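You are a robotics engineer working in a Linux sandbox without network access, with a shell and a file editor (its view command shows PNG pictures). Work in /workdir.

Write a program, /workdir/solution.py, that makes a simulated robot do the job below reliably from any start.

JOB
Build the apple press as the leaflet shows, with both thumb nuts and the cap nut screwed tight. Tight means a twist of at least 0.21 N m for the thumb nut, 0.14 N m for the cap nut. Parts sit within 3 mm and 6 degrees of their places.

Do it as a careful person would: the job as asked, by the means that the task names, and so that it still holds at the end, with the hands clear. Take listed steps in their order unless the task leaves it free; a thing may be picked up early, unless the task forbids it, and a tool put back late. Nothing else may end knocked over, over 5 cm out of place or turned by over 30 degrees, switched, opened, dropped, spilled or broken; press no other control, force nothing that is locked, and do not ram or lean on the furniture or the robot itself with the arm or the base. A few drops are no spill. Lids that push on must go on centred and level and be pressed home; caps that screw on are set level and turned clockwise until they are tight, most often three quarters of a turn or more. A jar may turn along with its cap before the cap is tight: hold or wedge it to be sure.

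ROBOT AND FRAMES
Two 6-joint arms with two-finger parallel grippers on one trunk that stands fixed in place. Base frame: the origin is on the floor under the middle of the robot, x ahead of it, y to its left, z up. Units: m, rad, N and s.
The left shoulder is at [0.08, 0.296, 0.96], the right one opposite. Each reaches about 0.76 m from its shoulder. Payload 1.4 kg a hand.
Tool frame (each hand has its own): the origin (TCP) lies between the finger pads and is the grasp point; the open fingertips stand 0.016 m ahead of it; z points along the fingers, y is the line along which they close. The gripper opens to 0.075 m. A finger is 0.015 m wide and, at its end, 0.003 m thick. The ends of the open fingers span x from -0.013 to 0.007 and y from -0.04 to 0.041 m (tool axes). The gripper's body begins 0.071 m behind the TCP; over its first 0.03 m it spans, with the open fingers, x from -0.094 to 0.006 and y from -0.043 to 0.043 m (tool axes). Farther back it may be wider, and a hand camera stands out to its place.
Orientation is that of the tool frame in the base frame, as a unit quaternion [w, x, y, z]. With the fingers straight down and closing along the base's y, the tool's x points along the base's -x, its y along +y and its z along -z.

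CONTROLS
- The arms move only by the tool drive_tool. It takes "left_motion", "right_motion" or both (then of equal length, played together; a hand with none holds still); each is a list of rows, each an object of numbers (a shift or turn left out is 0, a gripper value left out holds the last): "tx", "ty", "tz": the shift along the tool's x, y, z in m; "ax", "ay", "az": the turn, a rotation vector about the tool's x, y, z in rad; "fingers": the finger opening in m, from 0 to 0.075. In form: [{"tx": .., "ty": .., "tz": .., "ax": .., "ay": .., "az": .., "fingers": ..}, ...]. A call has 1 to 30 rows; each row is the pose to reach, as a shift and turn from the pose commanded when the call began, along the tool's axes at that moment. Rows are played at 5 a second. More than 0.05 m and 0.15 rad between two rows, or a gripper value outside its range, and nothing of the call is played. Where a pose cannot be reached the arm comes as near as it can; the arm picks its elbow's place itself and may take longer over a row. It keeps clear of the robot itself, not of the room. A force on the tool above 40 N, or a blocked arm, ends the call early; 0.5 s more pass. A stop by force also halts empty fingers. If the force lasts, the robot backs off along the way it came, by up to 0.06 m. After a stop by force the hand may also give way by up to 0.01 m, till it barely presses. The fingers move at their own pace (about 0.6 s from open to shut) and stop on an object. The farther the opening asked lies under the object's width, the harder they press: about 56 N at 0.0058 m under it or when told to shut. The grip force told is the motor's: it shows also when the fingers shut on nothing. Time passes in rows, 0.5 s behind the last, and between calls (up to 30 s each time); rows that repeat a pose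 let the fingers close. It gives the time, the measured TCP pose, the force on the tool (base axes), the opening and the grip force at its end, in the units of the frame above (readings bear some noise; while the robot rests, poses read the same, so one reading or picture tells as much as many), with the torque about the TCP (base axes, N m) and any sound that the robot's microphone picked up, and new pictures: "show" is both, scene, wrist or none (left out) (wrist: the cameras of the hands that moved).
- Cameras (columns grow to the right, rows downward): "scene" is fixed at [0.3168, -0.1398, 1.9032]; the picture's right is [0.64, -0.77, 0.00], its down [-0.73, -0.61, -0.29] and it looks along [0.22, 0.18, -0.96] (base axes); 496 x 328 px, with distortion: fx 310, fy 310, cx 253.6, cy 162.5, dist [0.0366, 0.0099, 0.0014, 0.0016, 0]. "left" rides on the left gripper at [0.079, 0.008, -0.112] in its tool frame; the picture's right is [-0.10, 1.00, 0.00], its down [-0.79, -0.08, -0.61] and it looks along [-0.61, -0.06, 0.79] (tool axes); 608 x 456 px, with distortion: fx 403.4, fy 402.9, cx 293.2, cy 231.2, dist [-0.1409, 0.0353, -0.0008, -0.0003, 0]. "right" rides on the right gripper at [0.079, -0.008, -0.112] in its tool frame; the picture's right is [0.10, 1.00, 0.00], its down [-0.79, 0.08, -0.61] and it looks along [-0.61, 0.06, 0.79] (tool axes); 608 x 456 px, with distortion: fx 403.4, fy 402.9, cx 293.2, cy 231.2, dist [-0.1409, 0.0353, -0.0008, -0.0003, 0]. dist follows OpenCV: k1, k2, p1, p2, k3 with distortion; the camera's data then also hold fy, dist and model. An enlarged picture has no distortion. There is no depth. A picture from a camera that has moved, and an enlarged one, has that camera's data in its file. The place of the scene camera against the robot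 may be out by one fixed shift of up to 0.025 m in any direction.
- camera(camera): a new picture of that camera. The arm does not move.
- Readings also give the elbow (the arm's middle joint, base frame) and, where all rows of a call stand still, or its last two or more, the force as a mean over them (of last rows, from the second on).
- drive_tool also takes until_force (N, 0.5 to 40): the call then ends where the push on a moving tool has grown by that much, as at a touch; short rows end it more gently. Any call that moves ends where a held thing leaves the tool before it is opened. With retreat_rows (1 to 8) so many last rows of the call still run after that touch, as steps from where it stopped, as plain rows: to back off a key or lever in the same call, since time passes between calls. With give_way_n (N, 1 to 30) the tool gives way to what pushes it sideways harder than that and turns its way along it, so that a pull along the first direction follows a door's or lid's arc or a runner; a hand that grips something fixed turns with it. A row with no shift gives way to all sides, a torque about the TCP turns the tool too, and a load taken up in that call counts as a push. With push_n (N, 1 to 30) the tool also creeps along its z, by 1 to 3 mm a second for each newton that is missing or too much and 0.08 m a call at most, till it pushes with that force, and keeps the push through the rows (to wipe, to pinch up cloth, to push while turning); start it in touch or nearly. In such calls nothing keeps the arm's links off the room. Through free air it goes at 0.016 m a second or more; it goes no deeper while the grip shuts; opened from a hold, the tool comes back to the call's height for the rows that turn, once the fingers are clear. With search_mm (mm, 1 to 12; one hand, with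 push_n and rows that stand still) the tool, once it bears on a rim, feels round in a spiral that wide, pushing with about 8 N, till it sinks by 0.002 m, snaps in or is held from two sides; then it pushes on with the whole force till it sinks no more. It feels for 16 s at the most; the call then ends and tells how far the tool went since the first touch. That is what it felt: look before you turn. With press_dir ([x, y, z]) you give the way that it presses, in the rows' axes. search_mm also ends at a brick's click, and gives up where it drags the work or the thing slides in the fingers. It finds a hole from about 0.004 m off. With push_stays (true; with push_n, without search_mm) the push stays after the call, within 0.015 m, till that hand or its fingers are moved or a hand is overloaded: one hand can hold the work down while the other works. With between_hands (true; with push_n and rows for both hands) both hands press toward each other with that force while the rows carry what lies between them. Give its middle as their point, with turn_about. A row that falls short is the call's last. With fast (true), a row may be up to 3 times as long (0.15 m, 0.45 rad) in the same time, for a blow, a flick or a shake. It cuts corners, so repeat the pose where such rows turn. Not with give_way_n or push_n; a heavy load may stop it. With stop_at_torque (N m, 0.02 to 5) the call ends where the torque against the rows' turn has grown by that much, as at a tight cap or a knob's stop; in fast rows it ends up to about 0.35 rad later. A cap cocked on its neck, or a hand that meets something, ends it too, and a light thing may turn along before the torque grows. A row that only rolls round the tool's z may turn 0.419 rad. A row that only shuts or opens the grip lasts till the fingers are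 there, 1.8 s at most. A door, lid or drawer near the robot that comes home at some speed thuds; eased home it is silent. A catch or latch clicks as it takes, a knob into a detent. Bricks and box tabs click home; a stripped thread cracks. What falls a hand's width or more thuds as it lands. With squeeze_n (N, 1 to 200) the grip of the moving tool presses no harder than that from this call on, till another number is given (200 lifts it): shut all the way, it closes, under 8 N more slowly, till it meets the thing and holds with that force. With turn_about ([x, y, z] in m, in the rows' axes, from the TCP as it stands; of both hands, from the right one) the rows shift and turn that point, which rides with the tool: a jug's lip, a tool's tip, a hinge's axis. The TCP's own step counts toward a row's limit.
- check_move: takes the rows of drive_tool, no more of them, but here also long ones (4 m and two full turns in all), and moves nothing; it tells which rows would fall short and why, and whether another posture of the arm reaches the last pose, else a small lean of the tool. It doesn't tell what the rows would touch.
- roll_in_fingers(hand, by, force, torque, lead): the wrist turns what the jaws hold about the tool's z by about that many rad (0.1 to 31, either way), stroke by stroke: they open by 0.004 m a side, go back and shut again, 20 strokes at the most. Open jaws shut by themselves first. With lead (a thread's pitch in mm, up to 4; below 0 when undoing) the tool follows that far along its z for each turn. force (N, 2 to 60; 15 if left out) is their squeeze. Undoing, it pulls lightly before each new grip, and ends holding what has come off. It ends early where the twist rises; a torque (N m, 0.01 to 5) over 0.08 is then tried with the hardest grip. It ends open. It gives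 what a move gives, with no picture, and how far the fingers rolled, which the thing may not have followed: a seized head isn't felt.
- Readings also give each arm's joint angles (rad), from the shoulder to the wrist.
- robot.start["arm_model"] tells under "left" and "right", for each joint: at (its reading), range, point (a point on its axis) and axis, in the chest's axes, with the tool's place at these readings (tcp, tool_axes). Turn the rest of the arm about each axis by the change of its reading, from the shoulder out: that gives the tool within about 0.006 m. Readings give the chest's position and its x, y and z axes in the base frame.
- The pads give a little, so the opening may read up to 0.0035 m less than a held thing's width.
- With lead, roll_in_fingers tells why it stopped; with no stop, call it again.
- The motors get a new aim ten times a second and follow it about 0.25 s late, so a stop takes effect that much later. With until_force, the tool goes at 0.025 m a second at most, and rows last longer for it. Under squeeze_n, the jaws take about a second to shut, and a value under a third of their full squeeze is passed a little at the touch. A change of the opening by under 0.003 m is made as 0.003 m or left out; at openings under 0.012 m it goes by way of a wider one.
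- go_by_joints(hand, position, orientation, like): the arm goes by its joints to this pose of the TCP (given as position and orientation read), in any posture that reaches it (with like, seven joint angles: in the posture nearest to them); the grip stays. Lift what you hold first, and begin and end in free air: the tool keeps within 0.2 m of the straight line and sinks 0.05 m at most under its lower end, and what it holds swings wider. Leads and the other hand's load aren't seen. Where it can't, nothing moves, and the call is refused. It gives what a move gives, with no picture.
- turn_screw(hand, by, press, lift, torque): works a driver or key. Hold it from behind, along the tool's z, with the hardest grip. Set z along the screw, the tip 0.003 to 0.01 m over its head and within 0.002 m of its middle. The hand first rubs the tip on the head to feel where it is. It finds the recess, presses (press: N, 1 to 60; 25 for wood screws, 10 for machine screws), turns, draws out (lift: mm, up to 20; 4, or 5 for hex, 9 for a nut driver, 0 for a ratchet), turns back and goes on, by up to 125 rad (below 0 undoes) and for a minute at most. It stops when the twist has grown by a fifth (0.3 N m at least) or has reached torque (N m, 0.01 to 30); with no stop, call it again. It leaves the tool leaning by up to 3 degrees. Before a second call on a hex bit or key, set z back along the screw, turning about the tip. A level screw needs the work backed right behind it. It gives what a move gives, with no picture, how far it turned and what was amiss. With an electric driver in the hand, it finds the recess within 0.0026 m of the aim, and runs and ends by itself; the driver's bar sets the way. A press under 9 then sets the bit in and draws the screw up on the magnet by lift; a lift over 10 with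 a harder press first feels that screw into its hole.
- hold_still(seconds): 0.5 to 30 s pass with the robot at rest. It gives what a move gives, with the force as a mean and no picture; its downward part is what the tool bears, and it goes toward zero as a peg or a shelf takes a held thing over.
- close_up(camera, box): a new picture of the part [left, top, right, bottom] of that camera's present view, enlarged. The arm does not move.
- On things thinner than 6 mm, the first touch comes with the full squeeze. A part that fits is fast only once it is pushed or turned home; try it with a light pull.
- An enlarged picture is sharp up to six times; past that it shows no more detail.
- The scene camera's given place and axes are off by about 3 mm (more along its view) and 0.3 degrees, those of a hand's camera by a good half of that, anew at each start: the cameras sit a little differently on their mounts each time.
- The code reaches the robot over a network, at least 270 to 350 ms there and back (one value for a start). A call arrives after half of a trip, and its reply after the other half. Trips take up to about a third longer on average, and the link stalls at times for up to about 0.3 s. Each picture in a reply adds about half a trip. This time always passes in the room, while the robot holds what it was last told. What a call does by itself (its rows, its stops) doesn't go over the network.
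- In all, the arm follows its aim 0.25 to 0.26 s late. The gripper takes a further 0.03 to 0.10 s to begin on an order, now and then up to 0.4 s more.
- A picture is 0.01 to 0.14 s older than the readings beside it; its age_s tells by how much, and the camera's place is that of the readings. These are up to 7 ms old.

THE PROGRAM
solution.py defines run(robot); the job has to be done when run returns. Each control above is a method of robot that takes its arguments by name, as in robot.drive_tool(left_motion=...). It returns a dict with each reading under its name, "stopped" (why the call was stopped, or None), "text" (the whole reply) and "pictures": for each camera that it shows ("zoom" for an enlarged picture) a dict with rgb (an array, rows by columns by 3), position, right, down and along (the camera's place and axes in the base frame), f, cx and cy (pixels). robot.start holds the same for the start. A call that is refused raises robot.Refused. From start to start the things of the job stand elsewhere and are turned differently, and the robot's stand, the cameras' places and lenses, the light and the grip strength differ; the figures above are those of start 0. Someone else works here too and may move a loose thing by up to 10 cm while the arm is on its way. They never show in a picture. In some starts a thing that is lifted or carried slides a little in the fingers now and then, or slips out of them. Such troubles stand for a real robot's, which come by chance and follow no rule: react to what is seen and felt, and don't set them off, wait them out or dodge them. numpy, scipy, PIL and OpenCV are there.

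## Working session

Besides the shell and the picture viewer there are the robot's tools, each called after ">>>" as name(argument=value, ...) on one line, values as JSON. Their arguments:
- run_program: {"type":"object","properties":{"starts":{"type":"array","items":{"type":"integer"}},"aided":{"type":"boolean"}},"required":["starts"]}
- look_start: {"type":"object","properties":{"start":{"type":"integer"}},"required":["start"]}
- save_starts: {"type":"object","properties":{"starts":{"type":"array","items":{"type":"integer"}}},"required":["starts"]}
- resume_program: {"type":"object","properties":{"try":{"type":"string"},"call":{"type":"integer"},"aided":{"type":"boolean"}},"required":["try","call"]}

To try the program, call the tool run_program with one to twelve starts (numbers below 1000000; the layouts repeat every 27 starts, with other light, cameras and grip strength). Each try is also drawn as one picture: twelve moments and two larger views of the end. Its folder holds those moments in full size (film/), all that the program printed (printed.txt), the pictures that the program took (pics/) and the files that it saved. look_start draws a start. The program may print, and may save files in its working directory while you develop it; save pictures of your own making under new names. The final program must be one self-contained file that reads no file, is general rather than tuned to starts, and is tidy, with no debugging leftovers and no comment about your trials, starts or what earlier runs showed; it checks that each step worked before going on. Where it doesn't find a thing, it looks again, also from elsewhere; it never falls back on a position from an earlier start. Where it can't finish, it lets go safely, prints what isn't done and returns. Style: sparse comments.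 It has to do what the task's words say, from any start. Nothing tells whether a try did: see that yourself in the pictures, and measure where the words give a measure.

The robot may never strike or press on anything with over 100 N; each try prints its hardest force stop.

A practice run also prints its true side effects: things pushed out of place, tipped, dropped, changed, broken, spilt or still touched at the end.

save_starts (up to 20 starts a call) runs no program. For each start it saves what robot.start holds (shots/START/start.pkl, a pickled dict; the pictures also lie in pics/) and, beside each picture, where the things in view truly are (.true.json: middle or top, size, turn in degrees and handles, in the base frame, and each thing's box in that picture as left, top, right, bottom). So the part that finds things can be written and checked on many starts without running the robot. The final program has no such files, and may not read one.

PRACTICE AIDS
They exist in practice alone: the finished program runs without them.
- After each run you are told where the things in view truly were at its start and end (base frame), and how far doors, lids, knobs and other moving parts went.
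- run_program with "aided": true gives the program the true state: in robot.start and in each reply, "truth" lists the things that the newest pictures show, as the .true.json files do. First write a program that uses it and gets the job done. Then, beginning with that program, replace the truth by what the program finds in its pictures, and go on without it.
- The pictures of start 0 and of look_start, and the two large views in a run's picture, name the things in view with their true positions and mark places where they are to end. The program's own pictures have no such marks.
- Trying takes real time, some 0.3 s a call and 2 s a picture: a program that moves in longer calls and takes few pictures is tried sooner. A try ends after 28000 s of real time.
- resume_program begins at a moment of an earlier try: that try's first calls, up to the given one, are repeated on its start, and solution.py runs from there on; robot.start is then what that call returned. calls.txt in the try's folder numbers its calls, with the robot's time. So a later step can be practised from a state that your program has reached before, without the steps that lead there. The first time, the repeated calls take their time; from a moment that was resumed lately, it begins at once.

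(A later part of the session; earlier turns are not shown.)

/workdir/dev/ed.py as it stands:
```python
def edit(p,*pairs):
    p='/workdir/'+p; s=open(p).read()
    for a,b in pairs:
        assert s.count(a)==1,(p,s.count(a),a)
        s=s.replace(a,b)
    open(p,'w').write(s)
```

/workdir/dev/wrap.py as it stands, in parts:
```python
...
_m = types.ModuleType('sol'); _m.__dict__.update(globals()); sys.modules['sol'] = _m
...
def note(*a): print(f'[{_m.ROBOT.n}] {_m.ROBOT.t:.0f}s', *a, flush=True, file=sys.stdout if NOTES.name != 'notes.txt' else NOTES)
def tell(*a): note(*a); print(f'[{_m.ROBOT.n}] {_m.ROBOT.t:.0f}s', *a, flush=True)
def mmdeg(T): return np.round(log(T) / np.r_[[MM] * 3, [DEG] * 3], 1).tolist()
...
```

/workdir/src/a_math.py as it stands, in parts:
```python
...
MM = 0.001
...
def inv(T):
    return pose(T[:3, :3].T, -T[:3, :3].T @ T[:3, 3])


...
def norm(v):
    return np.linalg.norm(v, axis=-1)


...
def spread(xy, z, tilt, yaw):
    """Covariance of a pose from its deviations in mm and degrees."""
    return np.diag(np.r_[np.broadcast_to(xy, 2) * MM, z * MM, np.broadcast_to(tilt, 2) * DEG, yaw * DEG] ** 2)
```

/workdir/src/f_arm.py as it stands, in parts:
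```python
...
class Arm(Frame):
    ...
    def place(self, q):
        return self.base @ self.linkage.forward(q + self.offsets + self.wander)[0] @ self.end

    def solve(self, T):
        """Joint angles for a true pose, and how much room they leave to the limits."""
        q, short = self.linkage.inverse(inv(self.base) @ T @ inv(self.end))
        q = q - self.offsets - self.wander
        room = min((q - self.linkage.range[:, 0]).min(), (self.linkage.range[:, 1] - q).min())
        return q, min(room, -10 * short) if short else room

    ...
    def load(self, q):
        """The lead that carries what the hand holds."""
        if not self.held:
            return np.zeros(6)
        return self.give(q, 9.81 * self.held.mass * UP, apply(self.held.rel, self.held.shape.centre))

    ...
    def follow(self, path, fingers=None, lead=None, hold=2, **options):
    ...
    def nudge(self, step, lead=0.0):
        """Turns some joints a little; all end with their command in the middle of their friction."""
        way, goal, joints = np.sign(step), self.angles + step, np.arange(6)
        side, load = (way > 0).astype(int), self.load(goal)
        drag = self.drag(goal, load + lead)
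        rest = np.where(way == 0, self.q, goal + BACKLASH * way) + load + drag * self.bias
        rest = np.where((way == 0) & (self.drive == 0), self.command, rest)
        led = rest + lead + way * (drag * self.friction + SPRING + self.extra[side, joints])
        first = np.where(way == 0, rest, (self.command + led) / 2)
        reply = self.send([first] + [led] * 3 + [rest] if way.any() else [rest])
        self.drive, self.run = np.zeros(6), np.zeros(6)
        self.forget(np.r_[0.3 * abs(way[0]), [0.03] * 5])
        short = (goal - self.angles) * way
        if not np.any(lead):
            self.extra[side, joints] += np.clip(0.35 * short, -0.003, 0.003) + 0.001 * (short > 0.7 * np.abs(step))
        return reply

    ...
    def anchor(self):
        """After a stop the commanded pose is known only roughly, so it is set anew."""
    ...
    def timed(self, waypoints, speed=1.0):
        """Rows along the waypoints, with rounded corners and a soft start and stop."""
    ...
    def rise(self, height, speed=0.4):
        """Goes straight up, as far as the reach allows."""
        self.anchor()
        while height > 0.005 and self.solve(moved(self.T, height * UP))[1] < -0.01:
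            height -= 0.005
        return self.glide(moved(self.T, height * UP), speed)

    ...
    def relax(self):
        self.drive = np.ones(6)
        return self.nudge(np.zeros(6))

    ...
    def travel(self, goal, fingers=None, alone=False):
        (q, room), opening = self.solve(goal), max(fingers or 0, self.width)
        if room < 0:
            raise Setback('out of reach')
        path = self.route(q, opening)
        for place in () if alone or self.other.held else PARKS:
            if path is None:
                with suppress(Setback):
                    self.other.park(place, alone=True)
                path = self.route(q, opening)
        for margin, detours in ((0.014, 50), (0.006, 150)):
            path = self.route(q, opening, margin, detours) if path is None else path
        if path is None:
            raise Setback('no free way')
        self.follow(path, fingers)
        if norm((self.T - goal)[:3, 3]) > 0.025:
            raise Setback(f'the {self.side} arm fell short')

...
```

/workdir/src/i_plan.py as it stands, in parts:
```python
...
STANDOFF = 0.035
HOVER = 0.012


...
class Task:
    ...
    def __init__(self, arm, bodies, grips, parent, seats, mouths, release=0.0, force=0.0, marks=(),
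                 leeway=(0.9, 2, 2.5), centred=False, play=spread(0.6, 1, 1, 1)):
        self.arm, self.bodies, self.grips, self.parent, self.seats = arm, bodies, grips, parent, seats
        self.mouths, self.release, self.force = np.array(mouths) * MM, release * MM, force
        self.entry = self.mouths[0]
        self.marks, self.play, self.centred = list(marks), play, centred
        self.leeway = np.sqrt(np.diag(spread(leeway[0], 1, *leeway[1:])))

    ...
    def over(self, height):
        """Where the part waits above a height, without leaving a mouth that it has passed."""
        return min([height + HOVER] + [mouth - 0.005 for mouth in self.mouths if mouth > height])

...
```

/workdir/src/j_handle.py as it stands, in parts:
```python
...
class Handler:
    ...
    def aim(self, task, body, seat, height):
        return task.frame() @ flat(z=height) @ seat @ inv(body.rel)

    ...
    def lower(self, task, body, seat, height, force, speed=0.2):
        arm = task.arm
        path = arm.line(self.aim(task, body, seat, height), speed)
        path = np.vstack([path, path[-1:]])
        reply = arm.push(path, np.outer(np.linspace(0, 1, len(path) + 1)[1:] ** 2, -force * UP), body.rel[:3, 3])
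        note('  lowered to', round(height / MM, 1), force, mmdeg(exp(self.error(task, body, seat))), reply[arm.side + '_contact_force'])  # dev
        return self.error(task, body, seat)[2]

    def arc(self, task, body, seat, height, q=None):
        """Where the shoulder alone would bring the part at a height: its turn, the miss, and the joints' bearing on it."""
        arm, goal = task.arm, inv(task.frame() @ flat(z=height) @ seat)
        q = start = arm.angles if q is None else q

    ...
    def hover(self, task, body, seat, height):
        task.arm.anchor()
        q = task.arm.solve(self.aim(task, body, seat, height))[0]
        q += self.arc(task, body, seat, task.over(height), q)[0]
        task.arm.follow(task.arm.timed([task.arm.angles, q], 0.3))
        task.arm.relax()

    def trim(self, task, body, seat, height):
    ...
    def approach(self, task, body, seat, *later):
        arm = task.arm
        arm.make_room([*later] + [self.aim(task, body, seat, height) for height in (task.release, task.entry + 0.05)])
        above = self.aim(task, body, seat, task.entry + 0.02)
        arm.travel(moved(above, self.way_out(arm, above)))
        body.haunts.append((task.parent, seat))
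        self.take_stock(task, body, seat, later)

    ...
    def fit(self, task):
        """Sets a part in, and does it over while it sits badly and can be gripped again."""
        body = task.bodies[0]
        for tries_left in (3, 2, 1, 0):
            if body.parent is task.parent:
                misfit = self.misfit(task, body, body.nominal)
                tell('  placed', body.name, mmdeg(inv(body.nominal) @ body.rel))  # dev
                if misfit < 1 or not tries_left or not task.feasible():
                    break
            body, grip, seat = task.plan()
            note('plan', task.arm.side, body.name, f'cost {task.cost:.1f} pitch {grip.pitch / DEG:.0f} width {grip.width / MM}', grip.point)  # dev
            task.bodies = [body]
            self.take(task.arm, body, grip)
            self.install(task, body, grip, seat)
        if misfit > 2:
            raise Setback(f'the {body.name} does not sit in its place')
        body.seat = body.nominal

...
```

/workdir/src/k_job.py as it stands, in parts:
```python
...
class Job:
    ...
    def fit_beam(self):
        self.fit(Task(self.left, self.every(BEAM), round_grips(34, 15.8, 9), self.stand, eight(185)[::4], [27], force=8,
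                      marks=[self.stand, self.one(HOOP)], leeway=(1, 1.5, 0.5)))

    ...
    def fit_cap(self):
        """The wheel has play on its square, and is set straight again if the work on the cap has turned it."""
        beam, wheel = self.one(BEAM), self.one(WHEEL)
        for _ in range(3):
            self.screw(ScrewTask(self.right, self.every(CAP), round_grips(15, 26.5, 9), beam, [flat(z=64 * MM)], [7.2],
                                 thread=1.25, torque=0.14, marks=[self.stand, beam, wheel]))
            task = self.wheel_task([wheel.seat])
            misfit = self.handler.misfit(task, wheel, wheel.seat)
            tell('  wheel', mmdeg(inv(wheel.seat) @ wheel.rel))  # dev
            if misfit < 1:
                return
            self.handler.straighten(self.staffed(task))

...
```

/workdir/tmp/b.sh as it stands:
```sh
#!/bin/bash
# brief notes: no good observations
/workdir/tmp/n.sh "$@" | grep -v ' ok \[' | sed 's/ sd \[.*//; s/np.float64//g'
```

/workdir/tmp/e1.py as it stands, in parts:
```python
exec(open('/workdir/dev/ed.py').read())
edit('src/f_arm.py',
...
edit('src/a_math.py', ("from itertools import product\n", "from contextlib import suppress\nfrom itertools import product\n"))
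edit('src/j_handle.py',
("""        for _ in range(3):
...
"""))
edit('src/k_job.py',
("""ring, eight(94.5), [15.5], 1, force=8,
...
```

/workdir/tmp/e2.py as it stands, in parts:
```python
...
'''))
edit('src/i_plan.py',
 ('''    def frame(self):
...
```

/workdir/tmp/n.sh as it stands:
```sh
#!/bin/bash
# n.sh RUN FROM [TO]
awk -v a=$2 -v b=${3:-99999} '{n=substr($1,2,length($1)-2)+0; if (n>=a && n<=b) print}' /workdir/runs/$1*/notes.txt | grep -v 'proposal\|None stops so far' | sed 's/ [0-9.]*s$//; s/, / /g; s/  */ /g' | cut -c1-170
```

```bash
cd /workdir && sed -i 's/for place in () if alone or self.other.held else PARKS:/for place in () if alone or self.other.shut else PARKS:/' src/f_arm.py && tmp/b.sh 037_start26 345 425 | cut -c1-130 | head -130
```

```text
[345] 727s error [0.1 0.3 1.2 0.9 -2.4 -0.0]
[345] 727s placed plate [0.1 0.3 1.2 0.9 -2.4 -0.0]
[345] 727s STEP beam
[345] 727s plan left beam cost 2.0 pitch 63 width 15.8 [0. 0. 0.034]
[348] 738s reach miss [ 1.6 -1.8 3.8] [0.1 -0.2 0.2]
[349] 740s reach miss [ 2.7 -2.4 4.3] [-0.0 -0.7 0.5]
[351] 743s closed 15.2 of 15.8 55.9
[356] 757s stand by -0.6 [(-0.02) (-0.09) -inf -inf]
[360] 763s error [-21.6 -4.8 34.8 -0.2 4.0 1.6]
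[365] 770s error [-21.7 -4.5 34.0 -0.4 3.9 1.9]
[365] 770s trim [-21.8 -4.5 -0.0 -1.1 4.3 1.9] at 7.0
[366] 774s nudge [ 10.3 0. 0. -53.2 -47.1 34.1] [ 0. 0. 0. 0. -4.6 2. ]
[366] 774s trim [-20.9 -4.6 -0.0 -1.1 4.1 1.7] at 6.8
[367] 776s nudge [ 10.4 0. 0. -53.4 -42.6 32.2] [0. 0. 0. 0. 0. 1.8]
[367] 776s trim [-20.8 -4.6 -0.0 -1.1 4.0 1.8] at 6.8
[368] 778s nudge [ 10.5 0. 0. -53.4 -42.6 30.3] [ 0. -0.5 3.5 -4.4 -4.6 0. ]
[368] 778s trim [-20.0 -4.7 -0.0 -1.1 3.8 1.6] at 6.1
[369] 779s nudge [ 10.7 0. 0. -53.5 -37.7 29.9] [ 0. 0. -1.8 1.5 1.2 0.4]
[369] 779s trim [-20.2 -4.5 -0.0 -1.1 3.8 1.6] at 6.7
[370] 781s nudge [ 10.8 0. 0. -52.7 -39. 29.7] [ 0. 0. 4.1 -6.7 0.4 0.9]
[370] 781s trim [-20.0 -4.2 -0.0 -0.9 3.7 1.7] at 6.1
[371] 783s nudge [ 11. 0. 0. -51.3 -38.8 28.3] [ 0. 0. -0.4 1. 2.2 0. ]
[371] 783s trim [-20.5 -4.2 -0.0 -0.9 3.7 1.8] at 6.2
[372] 785s nudge [ 11.1 0. 0. -51.7 -41. 28.2] [ 0. 0. 3.2 -4.5 0. 1.3]
[372] 785s trim [-20.4 -4.1 -0.0 -0.8 3.6 1.8] at 5.7
[373] 787s nudge [ 11.3 0. 0. -51.3 -40.6 26.5] [ 0. 0. 0.9 -0.3 1.4 0. ]
[373] 787s trim [-20.7 -4.2 -0.0 -0.8 3.6 1.9] at 5.4
[374] 789s nudge [ 11.5 0. 0. -52.1 -41.9 26.3] [ 0. -0.1 1.2 -1.4 0. 0. ]
[374] 789s trim [-20.7 -4.2 -0.0 -0.7 3.6 1.9] at 5.2
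[375] 791s nudge [ 11.6 0. 0. -52.2 -41.7 26.1] [ 0. 0. -1.1 1.5 0.4 0. ]
[377] 791s error [-22.1 -3.8 32.5 -0.3 3.5 2.1]
[377] 791s trim [-22.2 -3.8 -0.0 -0.8 3.9 2.1] at 5.5
[378] 795s nudge [ 12.8 0. 0. -52.3 -46.1 27.8] [ 0. 0. -0.2 0.8 2.3 3.9]
[378] 795s trim [-22.3 -3.9 -0.0 -0.7 3.7 2.3] at 5.6
[379] 797s nudge [ 12.6 0. 0. -52.8 -48.3 23.9] [ 0. 0. 1.3 -2.4 -0.3 0. ]
[379] 797s trim [-22.0 -3.8 -0.0 -0.7 3.7 2.3] at 5.4
[380] 799s nudge [ 12.5 0. 0. -52.1 -47.8 23.6] [ 0. 0. 0.3 -0.4 0. 0. ]
[380] 799s trim [-21.9 -3.8 -0.0 -0.7 3.7 2.3] at 5.4
[381] 801s nudge [ 12.3 0. 0. -52.1 -47.7 23.5] [ 0. 0. 1.5 -2.5 -3.4 -0. ]
[381] 801s trim [-21.2 -3.9 -0.0 -0.6 3.5 2.1] at 5.0
[382] 804s nudge [ 12.2 0. 0. -51.7 -44.1 23.3] [ 0. -0.3 3.8 -5.8 4.5 0. ]
[382] 804s trim [-21.8 -3.6 -0.0 -0.4 3.5 2.3] at 4.8
[383] 806s nudge [ 12.3 0. 0. -50.7 -48. 22.7] [ 0. -0. 0. 0. 1. 1.5]
[383] 806s trim [-21.8 -3.6 -0.0 -0.4 3.5 2.4] at 4.9
[384] 808s nudge [ 12.2 0. 0. -50.7 -48.9 21.1] [ 2.9 0. -0.9 1.5 9.7 0.9]
[384] 808s trim [-22.0 -3.9 -0.0 -0.3 3.7 2.7] at 5.5
[385] 810s nudge [ 9.3 0. 0. -50.8 -58.4 19.9] [ 0. 0. 1. -4.4 -4.7 0. ]
[385] 810s trim [-20.8 -3.6 -0.0 -0.2 3.5 2.5] at 5.6
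[386] 812s nudge [ 9.2 0. 0. -47.9 -53.7 19.8] [ 0. 0. -0.9 2.2 -4.5 0.6]
[386] 812s trim [-20.0 -4.0 -0.0 -0.4 3.4 2.3] at 5.4
[387] 814s nudge [ 9. 0. 0. -49. -49.3 19.4] [ 0. 0. 1.4 -3.3 -2.9 0. ]
[388] 816s swung to 19.0 0.5 [-18.8 -3.2 24.5 -0.4 3.3 2.1]
[389] 818s swung to 18.0 1 [-18.9 -3.2 24.2 -0.5 3.4 2.0]
[390] 820s swung to 39.0 0.0 [-7.5 -3.9 38.8 0.7 0.4 0.2]
[394] 823s error [3.9 -4.5 29.7 -0.3 -0.5 -1.1]
[394] 823s trim [3.8 -4.5 -0.0 -0.6 -0.4 -1.1] at 2.7
[395] 827s nudge [ 0. 0. 0. -18.6 29. -8.8] [ 0. 0. 1.1 -48.3 16.1 -7.8]
[395] 827s trim [5.5 3.6 -0.0 1.2 -0.6 -0.6] at 11.2
[396] 829s nudge [ 0. 0. 0. 27.9 13. -1.7] [ 0. 0. -0.6 54.3 4. -0.7]
[396] 829s trim [-1.1 -4.5 -0.0 -0.5 0.8 -0.4] at 2.3
[397] 831s nudge [ 0. 0. 0. -25.4 9.3 0. ] [ 0. 0. -1.9 -45.9 3.2 0. ]
[397] 831s trim [3.6 3.1 -0.0 1.0 -0.2 -0.2] at 11.1
[398] 833s nudge [ 0. 0. 0. 22.7 6.1 0. ] [ 0. 0. 2. 43.5 2. 0. ]
[398] 833s trim [-1.7 -3.9 -0.0 -0.3 0.9 -0.1] at 2.9
[399] 835s nudge [ 0. 0. 0. -23.2 4.2 0. ] [ 0. 0. 1.5 -46.7 1.9 -0.1]
[399] 835s trim [2.8 3.1 -0.0 1.2 -0.1 -0.0] at 10.4
[400] 837s nudge [ 0. 0. 0. 21.7 2.3 0. ] [ 0. 0. 0.4 45.2 2.2 0. ]
[400] 837s trim [-2.5 -3.8 -0.0 -0.2 0.9 0.1] at 2.7
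[401] 839s nudge [ 0. 0. 0. -23.8 0. 0. ] [ 0. -0.2 1.4 -51.2 0. 0. ]
[401] 839s trim [2.9 3.8 -0.0 1.4 -0.2 0.1] at 11.0
[402] 840s nudge [ 0. 0. 0. 25.5 0. -1.2] [ 0. 0. -1. 49.1 1. 0. ]
[402] 840s trim [-2.5 -3.5 -0.0 -0.2 0.9 0.1] at 3.0
[403] 842s nudge [ 0. 0. 0. -22.3 0. 0. ] [ 0. -0.1 0. -45.1 -3.5 0. ]
[403] 842s trim [3.1 3.3 -0.0 1.2 -0.2 -0.1] at 10.7
[404] 844s nudge [ 0. 0. 0. 22.8 2.5 -1.2] [ 0. 0. 1.5 35.7 0.4 -2.1]
[406] 844s error [-1.6 -2.7 30.6 0.4 0.5 0.0]
[406] 844s trim [-1.7 -2.8 -0.0 0.0 0.7 0.0] at 3.6
[407] 848s nudge [ 0. 0. 0. -16.7 0. 0. ] [ 0. 0. -1.1 -38.1 0. 0. ]
[407] 848s trim [2.6 3.3 -0.0 1.3 -0.1 -0.0] at 10.6
[408] 850s nudge [ 0. 0. 0. 22.9 0. 0. ] [ 0. 0. 0.2 39.2 2.5 0. ]
[408] 850s trim [-2.1 -2.6 -0.0 0.1 0.8 0.1] at 4.0
[409] 852s nudge [ 0. 0. 0. -16.7 -1.7 0. ] [ 0. 0. -0.8 -28.1 -45.6 0. ]
[409] 852s trim [9.2 -0.3 -0.0 0.3 -1.1 -2.1] at 7.3
[410] 854s nudge [ 0. 0. 0. 13.2 43.7 0. ] [ 0. 0. -0.3 32.9 40.2 0. ]
[410] 854s trim [-1.4 -3.4 -0.0 -0.2 0.8 -0.1] at 3.4
[411] 856s nudge [ 0. 0. 0. -20. 3.8 0. ] [ 0. 0. 0. -38.1 12.4 0. ]
[411] 856s trim [0.5 3.1 -0.0 1.2 0.2 0.5] at 10.5
[412] 858s nudge [ 0. 0. 0. 18.1 -8.5 0. ] [ 0. 0. 2.2 21.1 -47.3 -7.1]
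[412] 858s trim [5.8 -2.9 -0.0 -0.1 -0.2 -2.0] at 4.0
[413] 860s nudge [ 0. 0. 0. -5.3 38.6 6.9] [ 0. 0. 0. -23.6 44.5 28.5]
[413] 860s trim [2.6 2.9 -0.0 1.3 -1.0 0.9] at 9.9
[414] 862s nudge [ 0. 0. 0. 17.8 -5.6 -21.8] [ 0. 0. 0. 21.4 -43.3 -29.1]
[414] 862s trim [5.8 -2.5 -0.0 -0.1 -0.2 -2.0] at 4.4
[415] 864s nudge [ 0. 0. 0. -3. 37.5 7.4] [ 0. 0. -0.6 -13.2 32.7 29.2]
[415] 864s trim [3.7 1.3 -0.0 0.9 -1.1 0.4] at 8.3
[416] 866s nudge [ 0. 0. 0. 10.5 5.1 -21.8] [ 0. -0.1 2.2 24.3 2. -21.1]
[417] 868s swung to 19.0 0.5 [-0.2 -1.3 17.9 -0.4 1.0 -0.1]
[418] 870s lowered to 0.0 8 [-0.2 -0.1 -0.7 0.0 0.2 -0.4] [0.8 -3.7 9.8]
[423] 876s error [0.1 0.6 0.6 0.0 -0.0 -0.1]
[423] 876s placed beam [0.1 0.6 0.6 0.0 -0.0 -0.1]
[423] 876s STEP nut1
[423] 876s screw right thumb nut pitch 32 77.80198713919886 -32.19801286080114
```

```bash
cd /workdir && tmp/n.sh 037_start26 660 680 | cut -c1-130 | head -60; tmp/b.sh 037_start36 308 320 | cut -c1-130
```

```text
[660] 1565s closed 25.5 of 26.5 55.1
[661] 1570s twist 110 109 None [0.09 0.2 0.13]
[665] 1577s closed 28.6 of 26.5 55.8
[665] 1577s SETBACK the cap nut is not where it was drive
[671] 1594s see right f403 stand: n=34 q=0.80 s=2.5 ok [1.9 -1.0 -2.5 -0.1 -0.5 0.1]
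[672] 1594s recognise cap nut q=0.76 s=0.6 share=1.00
[672] 1594s see right f1649 cap nut: n=173 q=0.76 s=0.6 ok [-0.9 0.5 -0.6 0.2 -0.4 0.4]
[672] 1594s screw right cap nut pitch 55 86.71007561281522 -23.289924387184772
[674] 1601s see right f1320 cap nut: n=304 q=0.71 s=2.1 ok [-1.2 1.5 2.3 0.3 -0.3 0.1]
[676] 1605s see right f1348 cap nut: n=307 q=0.74 s=2.2 ok [-1.1 0.7 -0.7 0.3 -0.1 0.1]
[677] 1609s reach miss [-1.4 -0.9 2.3] [-0.1 -0.0 -0.3]
[678] 1610s reach miss [ 1.9 0.7 -1.2] [-0.0 -0.1 -0.5]
[680] 1610s see right f1121 wheel: n=254 q=0.72 s=2.3 ok [1.0 0.9 1.6 -0.2 -0.4 -3.3]
[680] 1610s see right f1121 cap nut: n=266 q=0.78 s=1.5 ok [-0.2 0.1 -1.0 0.6 -0.2 0.1]
[680] 1610s error [0.0 -0.1 -0.0 0.2 0.0 97.9] sd [0.231 0.297 0.228 0.263 0.212 0.01 ]
[680] 1610s height -0.03
[311] 674s see right f597 stave: n=42 q=0.41 s=2.2 BAD [-0.5 0.1 -0.3 -0.6 -1.3 0.5]
[311] 674s error [2.6 -4.6 0.1 0.2 -0.2 -0.5]
[311] 674s placed hoop [2.6 -4.6 0.1 0.2 -0.2 -0.5]
[311] 674s plan right hoop cost 2.1 pitch 25 width 2.8 [-0.063 0. 0.025]
[314] 687s reach miss [0.9 0.6 6.6] [-0.4 -0.9 -0.0]
[315] 689s reach miss [0.2 0.7 4. ] [-0.5 -1.2 -0.0]
[317] 693s SETBACK the fingers met something at the hoop take
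```

```bash
cd /workdir && python - <<'EOF'
exec(open('/workdir/dev/ed.py').read())
edit('src/f_arm.py',
("""            self.extra[side, joints] += np.clip(0.35 * short, -0.003, 0.003) + 0.001 * (short > 0.7 * np.abs(step))
""", """            more = np.clip(0.35 * short, -0.005, 0.003) + 0.001 * (short > 0.7 * np.abs(step))
            self.extra[side, joints] = np.minimum(self.extra[side, joints] + more, 0.016)
"""))
edit('src/i_plan.py',
("HOVER = 0.012\n", ""),
("leeway=(0.9, 2, 2.5), centred=False, play=spread(0.6, 1, 1, 1)):", "leeway=(0.9, 2, 2.5), centred=False, play=spread(0.6, 1, 1, 1), hover=12):"),
("self.entry = self.mouths[0]\n", "self.entry, self.hover = self.mouths[0], hover * MM\n"),
("[height + HOVER]", "[height + self.hover]"))
edit('src/j_handle.py',
("""        task.arm.anchor()
        q = task.arm.solve(self.aim(task, body, seat, height))[0]
        q += self.arc(task, body, seat, task.over(height), q)[0]
        task.arm.follow(task.arm.timed([task.arm.angles, q], 0.3))
        task.arm.relax()
""", """        arm = task.arm
        arm.anchor()
        q = arm.solve(self.aim(task, body, seat, height))[0]
        q += self.arc(task, body, seat, task.over(height), q)[0]
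        arm.follow(arm.timed([arm.angles, q], 0.3))
        if height == task.entry and norm((arm.place(q) - arm.T)[:3, 3]) > 0.013:
            note('  hooked', (arm.place(q) - arm.T)[:3, 3] / MM)  # dev
            arm.rise(0.025)
            arm.follow(arm.timed([arm.angles, q], 0.3))
        arm.relax()
"""),
("above = self.aim(task, body, seat, task.entry + 0.02)", "above = self.aim(task, body, seat, task.entry + 1.7 * task.hover)"),
("                tell('  placed', body.name, mmdeg(inv(body.nominal) @ body.rel))  # dev", "                (tell if misfit > 0.7 else note)('  placed', body.name, mmdeg(inv(body.nominal) @ body.rel))  # dev"))
edit('src/k_job.py', ("leeway=(1, 1.5, 0.5)))", "leeway=(1, 1.5, 0.5), hover=19))"),
("tell('  wheel',", "(tell if misfit > 0.7 else note)('  wheel',"))
EOF
grep -n HOVER src/*.py; ./go.sh clear && cd tmp/w1 && for r in 037_start23 037_start29; do python ../dry3.py $r stave8 8 2>&1 | grep -v 'drive_tool\|spin\|error\|trim\|nudge\|swung\|twist\|go_by' | cut -c1-120 | tail -42; done; cd /workdir; python - <<'EOF'
import pickle,glob,numpy as np
# typical size of 'extra' at the checkpoints
import sys; sys.argv=sys.argv[:1]
exec(open('/workdir/dev/off.py').read())
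_m.ROBOT=None
for f in sorted(glob.glob('/workdir/runs/037_start3[125]/ck_*_beam.pkl'))+sorted(glob.glob('/workdir/runs/037_start3[125]/ck_*_stave5.pkl')):
    j=pickle.load(open(f,'rb')); print(f[-25:], (j.left.extra*1000).round(1).tolist())
EOF
rm -f /workdir/notes.txt
```

```text
cpu 3.0395030710000004
[52] 0s STEP nut1
[52] 0s screw right thumb nut pitch 25 78.51266083090907 -31.487339169090934
[54] 0s reach miss [ 0. -0.  1.] [0.0, -0.0, -0.0]
[55] 0s closed 28.5 of 29.5 0
[58] 0s   stand by -0.68 [np.float64(1.33), np.float64(1.14), np.float64(0.94), -inf]
[67] 0s screw right thumb nut pitch 40 88.51266083090907 -41.48733916909093
[70] 0s reach miss [ 0.1 -0.2  1. ] [0.0, -0.0, -0.0]
[70] 0s   height 8.0
[84] 0s   height 0.96
cpu 7.382973942
[86] 0s STEP nut2
[86] 0s screw right thumb nut pitch 48 74.29483274173937 14.294832741739366
[88] 0s reach miss [ 0.  -0.1  1. ] [0.0, 0.0, 0.0]
[89] 0s closed 28.5 of 29.5 0
[91] 0s   stand by -0.54 [np.float64(1.46), np.float64(1.31), -inf, -inf]
[100] 0s screw left thumb nut pitch 48 39.37752227584997 -90.62247772415003
[103] 0s reach miss [-0.  0.  1.] [-0.0, 0.0, 0.0]
[103] 0s   height 8.0
[117] 0s   height 0.96
cpu 6.268853883000002
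[119] 0s STEP wheel
[119] 0s plan right wheel cost 0.9 pitch 32 width 32.0 [0.    0.    0.013]
[121] 0s reach miss [0.  0.1 1. ] [-0.0, -0.0, 0.0]
[122] 0s closed 31.0 of 32.0 0
[125] 0s   stand by -0.59 [np.float64(0.21), np.float64(0.1), -inf, -inf]
[133] 0s   lowered to 0.0 4 [-5.5, 5.1, -13.9, 2.0, 1.9, -0.0] [0, 0, 0]
[136] 0s   placed wheel [0.0, 0.0, 0.0, 0.0, 0.0, 0.0]
cpu 2.780420440999997
[136] 0s STEP cap
[136] 0s screw right cap nut pitch 40 67.40882267155605 -2.5911773284439503
[138] 0s reach miss [-0. -0.  1.] [0.0, 0.0, 0.0]
[139] 0s closed 25.5 of 26.5 0
[141] 0s   stand by 1.38 [np.float64(1.5), np.float64(1.38), -inf, -inf]
[149] 0s screw right cap nut pitch 55 87.40882267155605 -22.59117732844395
[151] 0s reach miss [ 0.2 -0.2  0.8] [0.1, 0.1, 0.0]
[151] 0s   height 6.2
[166] 0s   height 0.85
[168] 0s   wheel [0.0, 0.0, 0.0, 0.0, 0.0, 0.0]
cpu 5.684352050000001
[168] 0s STEP clear
cpu 0.8923848310000011
cpu 2.336759291
[45] 0s STEP nut1
[45] 0s screw right thumb nut pitch 40 89.70763225668645 -40.29236774331355
[47] 0s reach miss [-0.  -0.1  1. ] [-0.0, -0.0, -0.0]
[48] 0s closed 28.5 of 29.5 0
[51] 0s   stand by -0.67 [np.float64(1.0), -inf, -inf, -inf]
[60] 0s screw right thumb nut pitch 40 89.70763225668645 -40.29236774331355
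[62] 0s reach miss [ 0.1 -0.2  1. ] [0.0, -0.0, -0.0]
[62] 0s   height 8.0
[76] 0s   height 0.96
cpu 6.8959458730000005
[78] 0s STEP nut2
[78] 0s screw right thumb nut pitch 48 64.09174221080436 14.091742210804355
[80] 0s reach miss [-0. -0.  1.] [0.0, 0.0, 0.0]
[81] 0s closed 28.5 of 29.5 0
[84] 0s   stand by -0.55 [np.float64(1.42), np.float64(1.37), -inf, -inf]
[93] 0s screw left thumb nut pitch 55 39.68877882290921 -90.31122117709079
[96] 0s reach miss [-0.  0.  1.] [0.0, 0.0, 0.0]
[96] 0s   height 8.0
[110] 0s   height 0.96
cpu 6.340782145999999
[112] 0s STEP wheel
[112] 0s plan right wheel cost 1.0 pitch 40 width 32.0 [0.    0.    0.013]
[114] 0s reach miss [0. 0. 1.] [0.0, -0.0, 0.0]
[115] 0s closed 31.0 of 32.0 0
[118] 0s   stand by -0.59 [np.float64(0.19), np.float64(0.15), -inf, -inf]
[126] 0s   lowered to 0.0 4 [-7.4, 5.7, -15.9, 2.0, 2.4, -0.0] [0, 0, 0]
[129] 0s   placed wheel [0.0, 0.0, 0.0, 0.0, 0.0, 0.0]
cpu 2.7726668220000015
[129] 0s STEP cap
[129] 0s screw right cap nut pitch 40 67.91112197816805 -2.0888780218319387
[131] 0s reach miss [-0.  -0.1  1. ] [-0.0, 0.0, -0.0]
[132] 0s closed 25.5 of 26.5 0
[134] 0s   stand by 1.49 [np.float64(1.49), np.float64(1.37), -inf, -inf]
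[142] 0s screw right cap nut pitch 55 87.91112197816805 -22.088878021831942
[145] 0s reach miss [ 0.2 -0.2  0.8] [0.1, 0.1, 0.0]
[145] 0s   height 6.2
[160] 0s   height 0.85
[162] 0s   wheel [0.0, 0.0, 0.0, 0.0, 0.0, 0.0]
cpu 5.890766341000003
[162] 0s STEP clear
cpu 0.42607447700000023
_start31/ck_0371_beam.pkl [[0.0, 1.5, 1.6, 1.2, -2.3, 0.2], [0.0, 0.0, -3.1, -0.0, 3.1, -0.4]]
_start32/ck_0371_beam.pkl [[0.0, 0.0, -0.6, 1.3, -0.9, 0.1], [0.0, 0.0, -3.5, 0.0, 2.0, -0.0]]
_start35/ck_0408_beam.pkl [[0.0, -0.0, 1.7, 1.5, -1.6, 0.0], [0.0, 0.0, 0.0, -1.6, 2.3, 1.8]]
tart31/ck_0188_stave5.pkl [[0.0, 0.0, 0.0, 0.0, 0.1, 0.0], [0.0, 0.0, -0.5, 0.0, 0.0, 0.0]]
tart32/ck_0197_stave5.pkl [[0.0, 0.0, -0.0, 0.0, 0.0, 0.0], [0.0, 0.0, -0.0, 0.0, -0.0, 0.0]]
tart35/ck_0229_stave5.pkl [[0.0, 0.0, -0.0, 0.0, -0.1, -0.0], [0.0, 0.0, 0.4, 0.0, 0.0, 0.0]]
```

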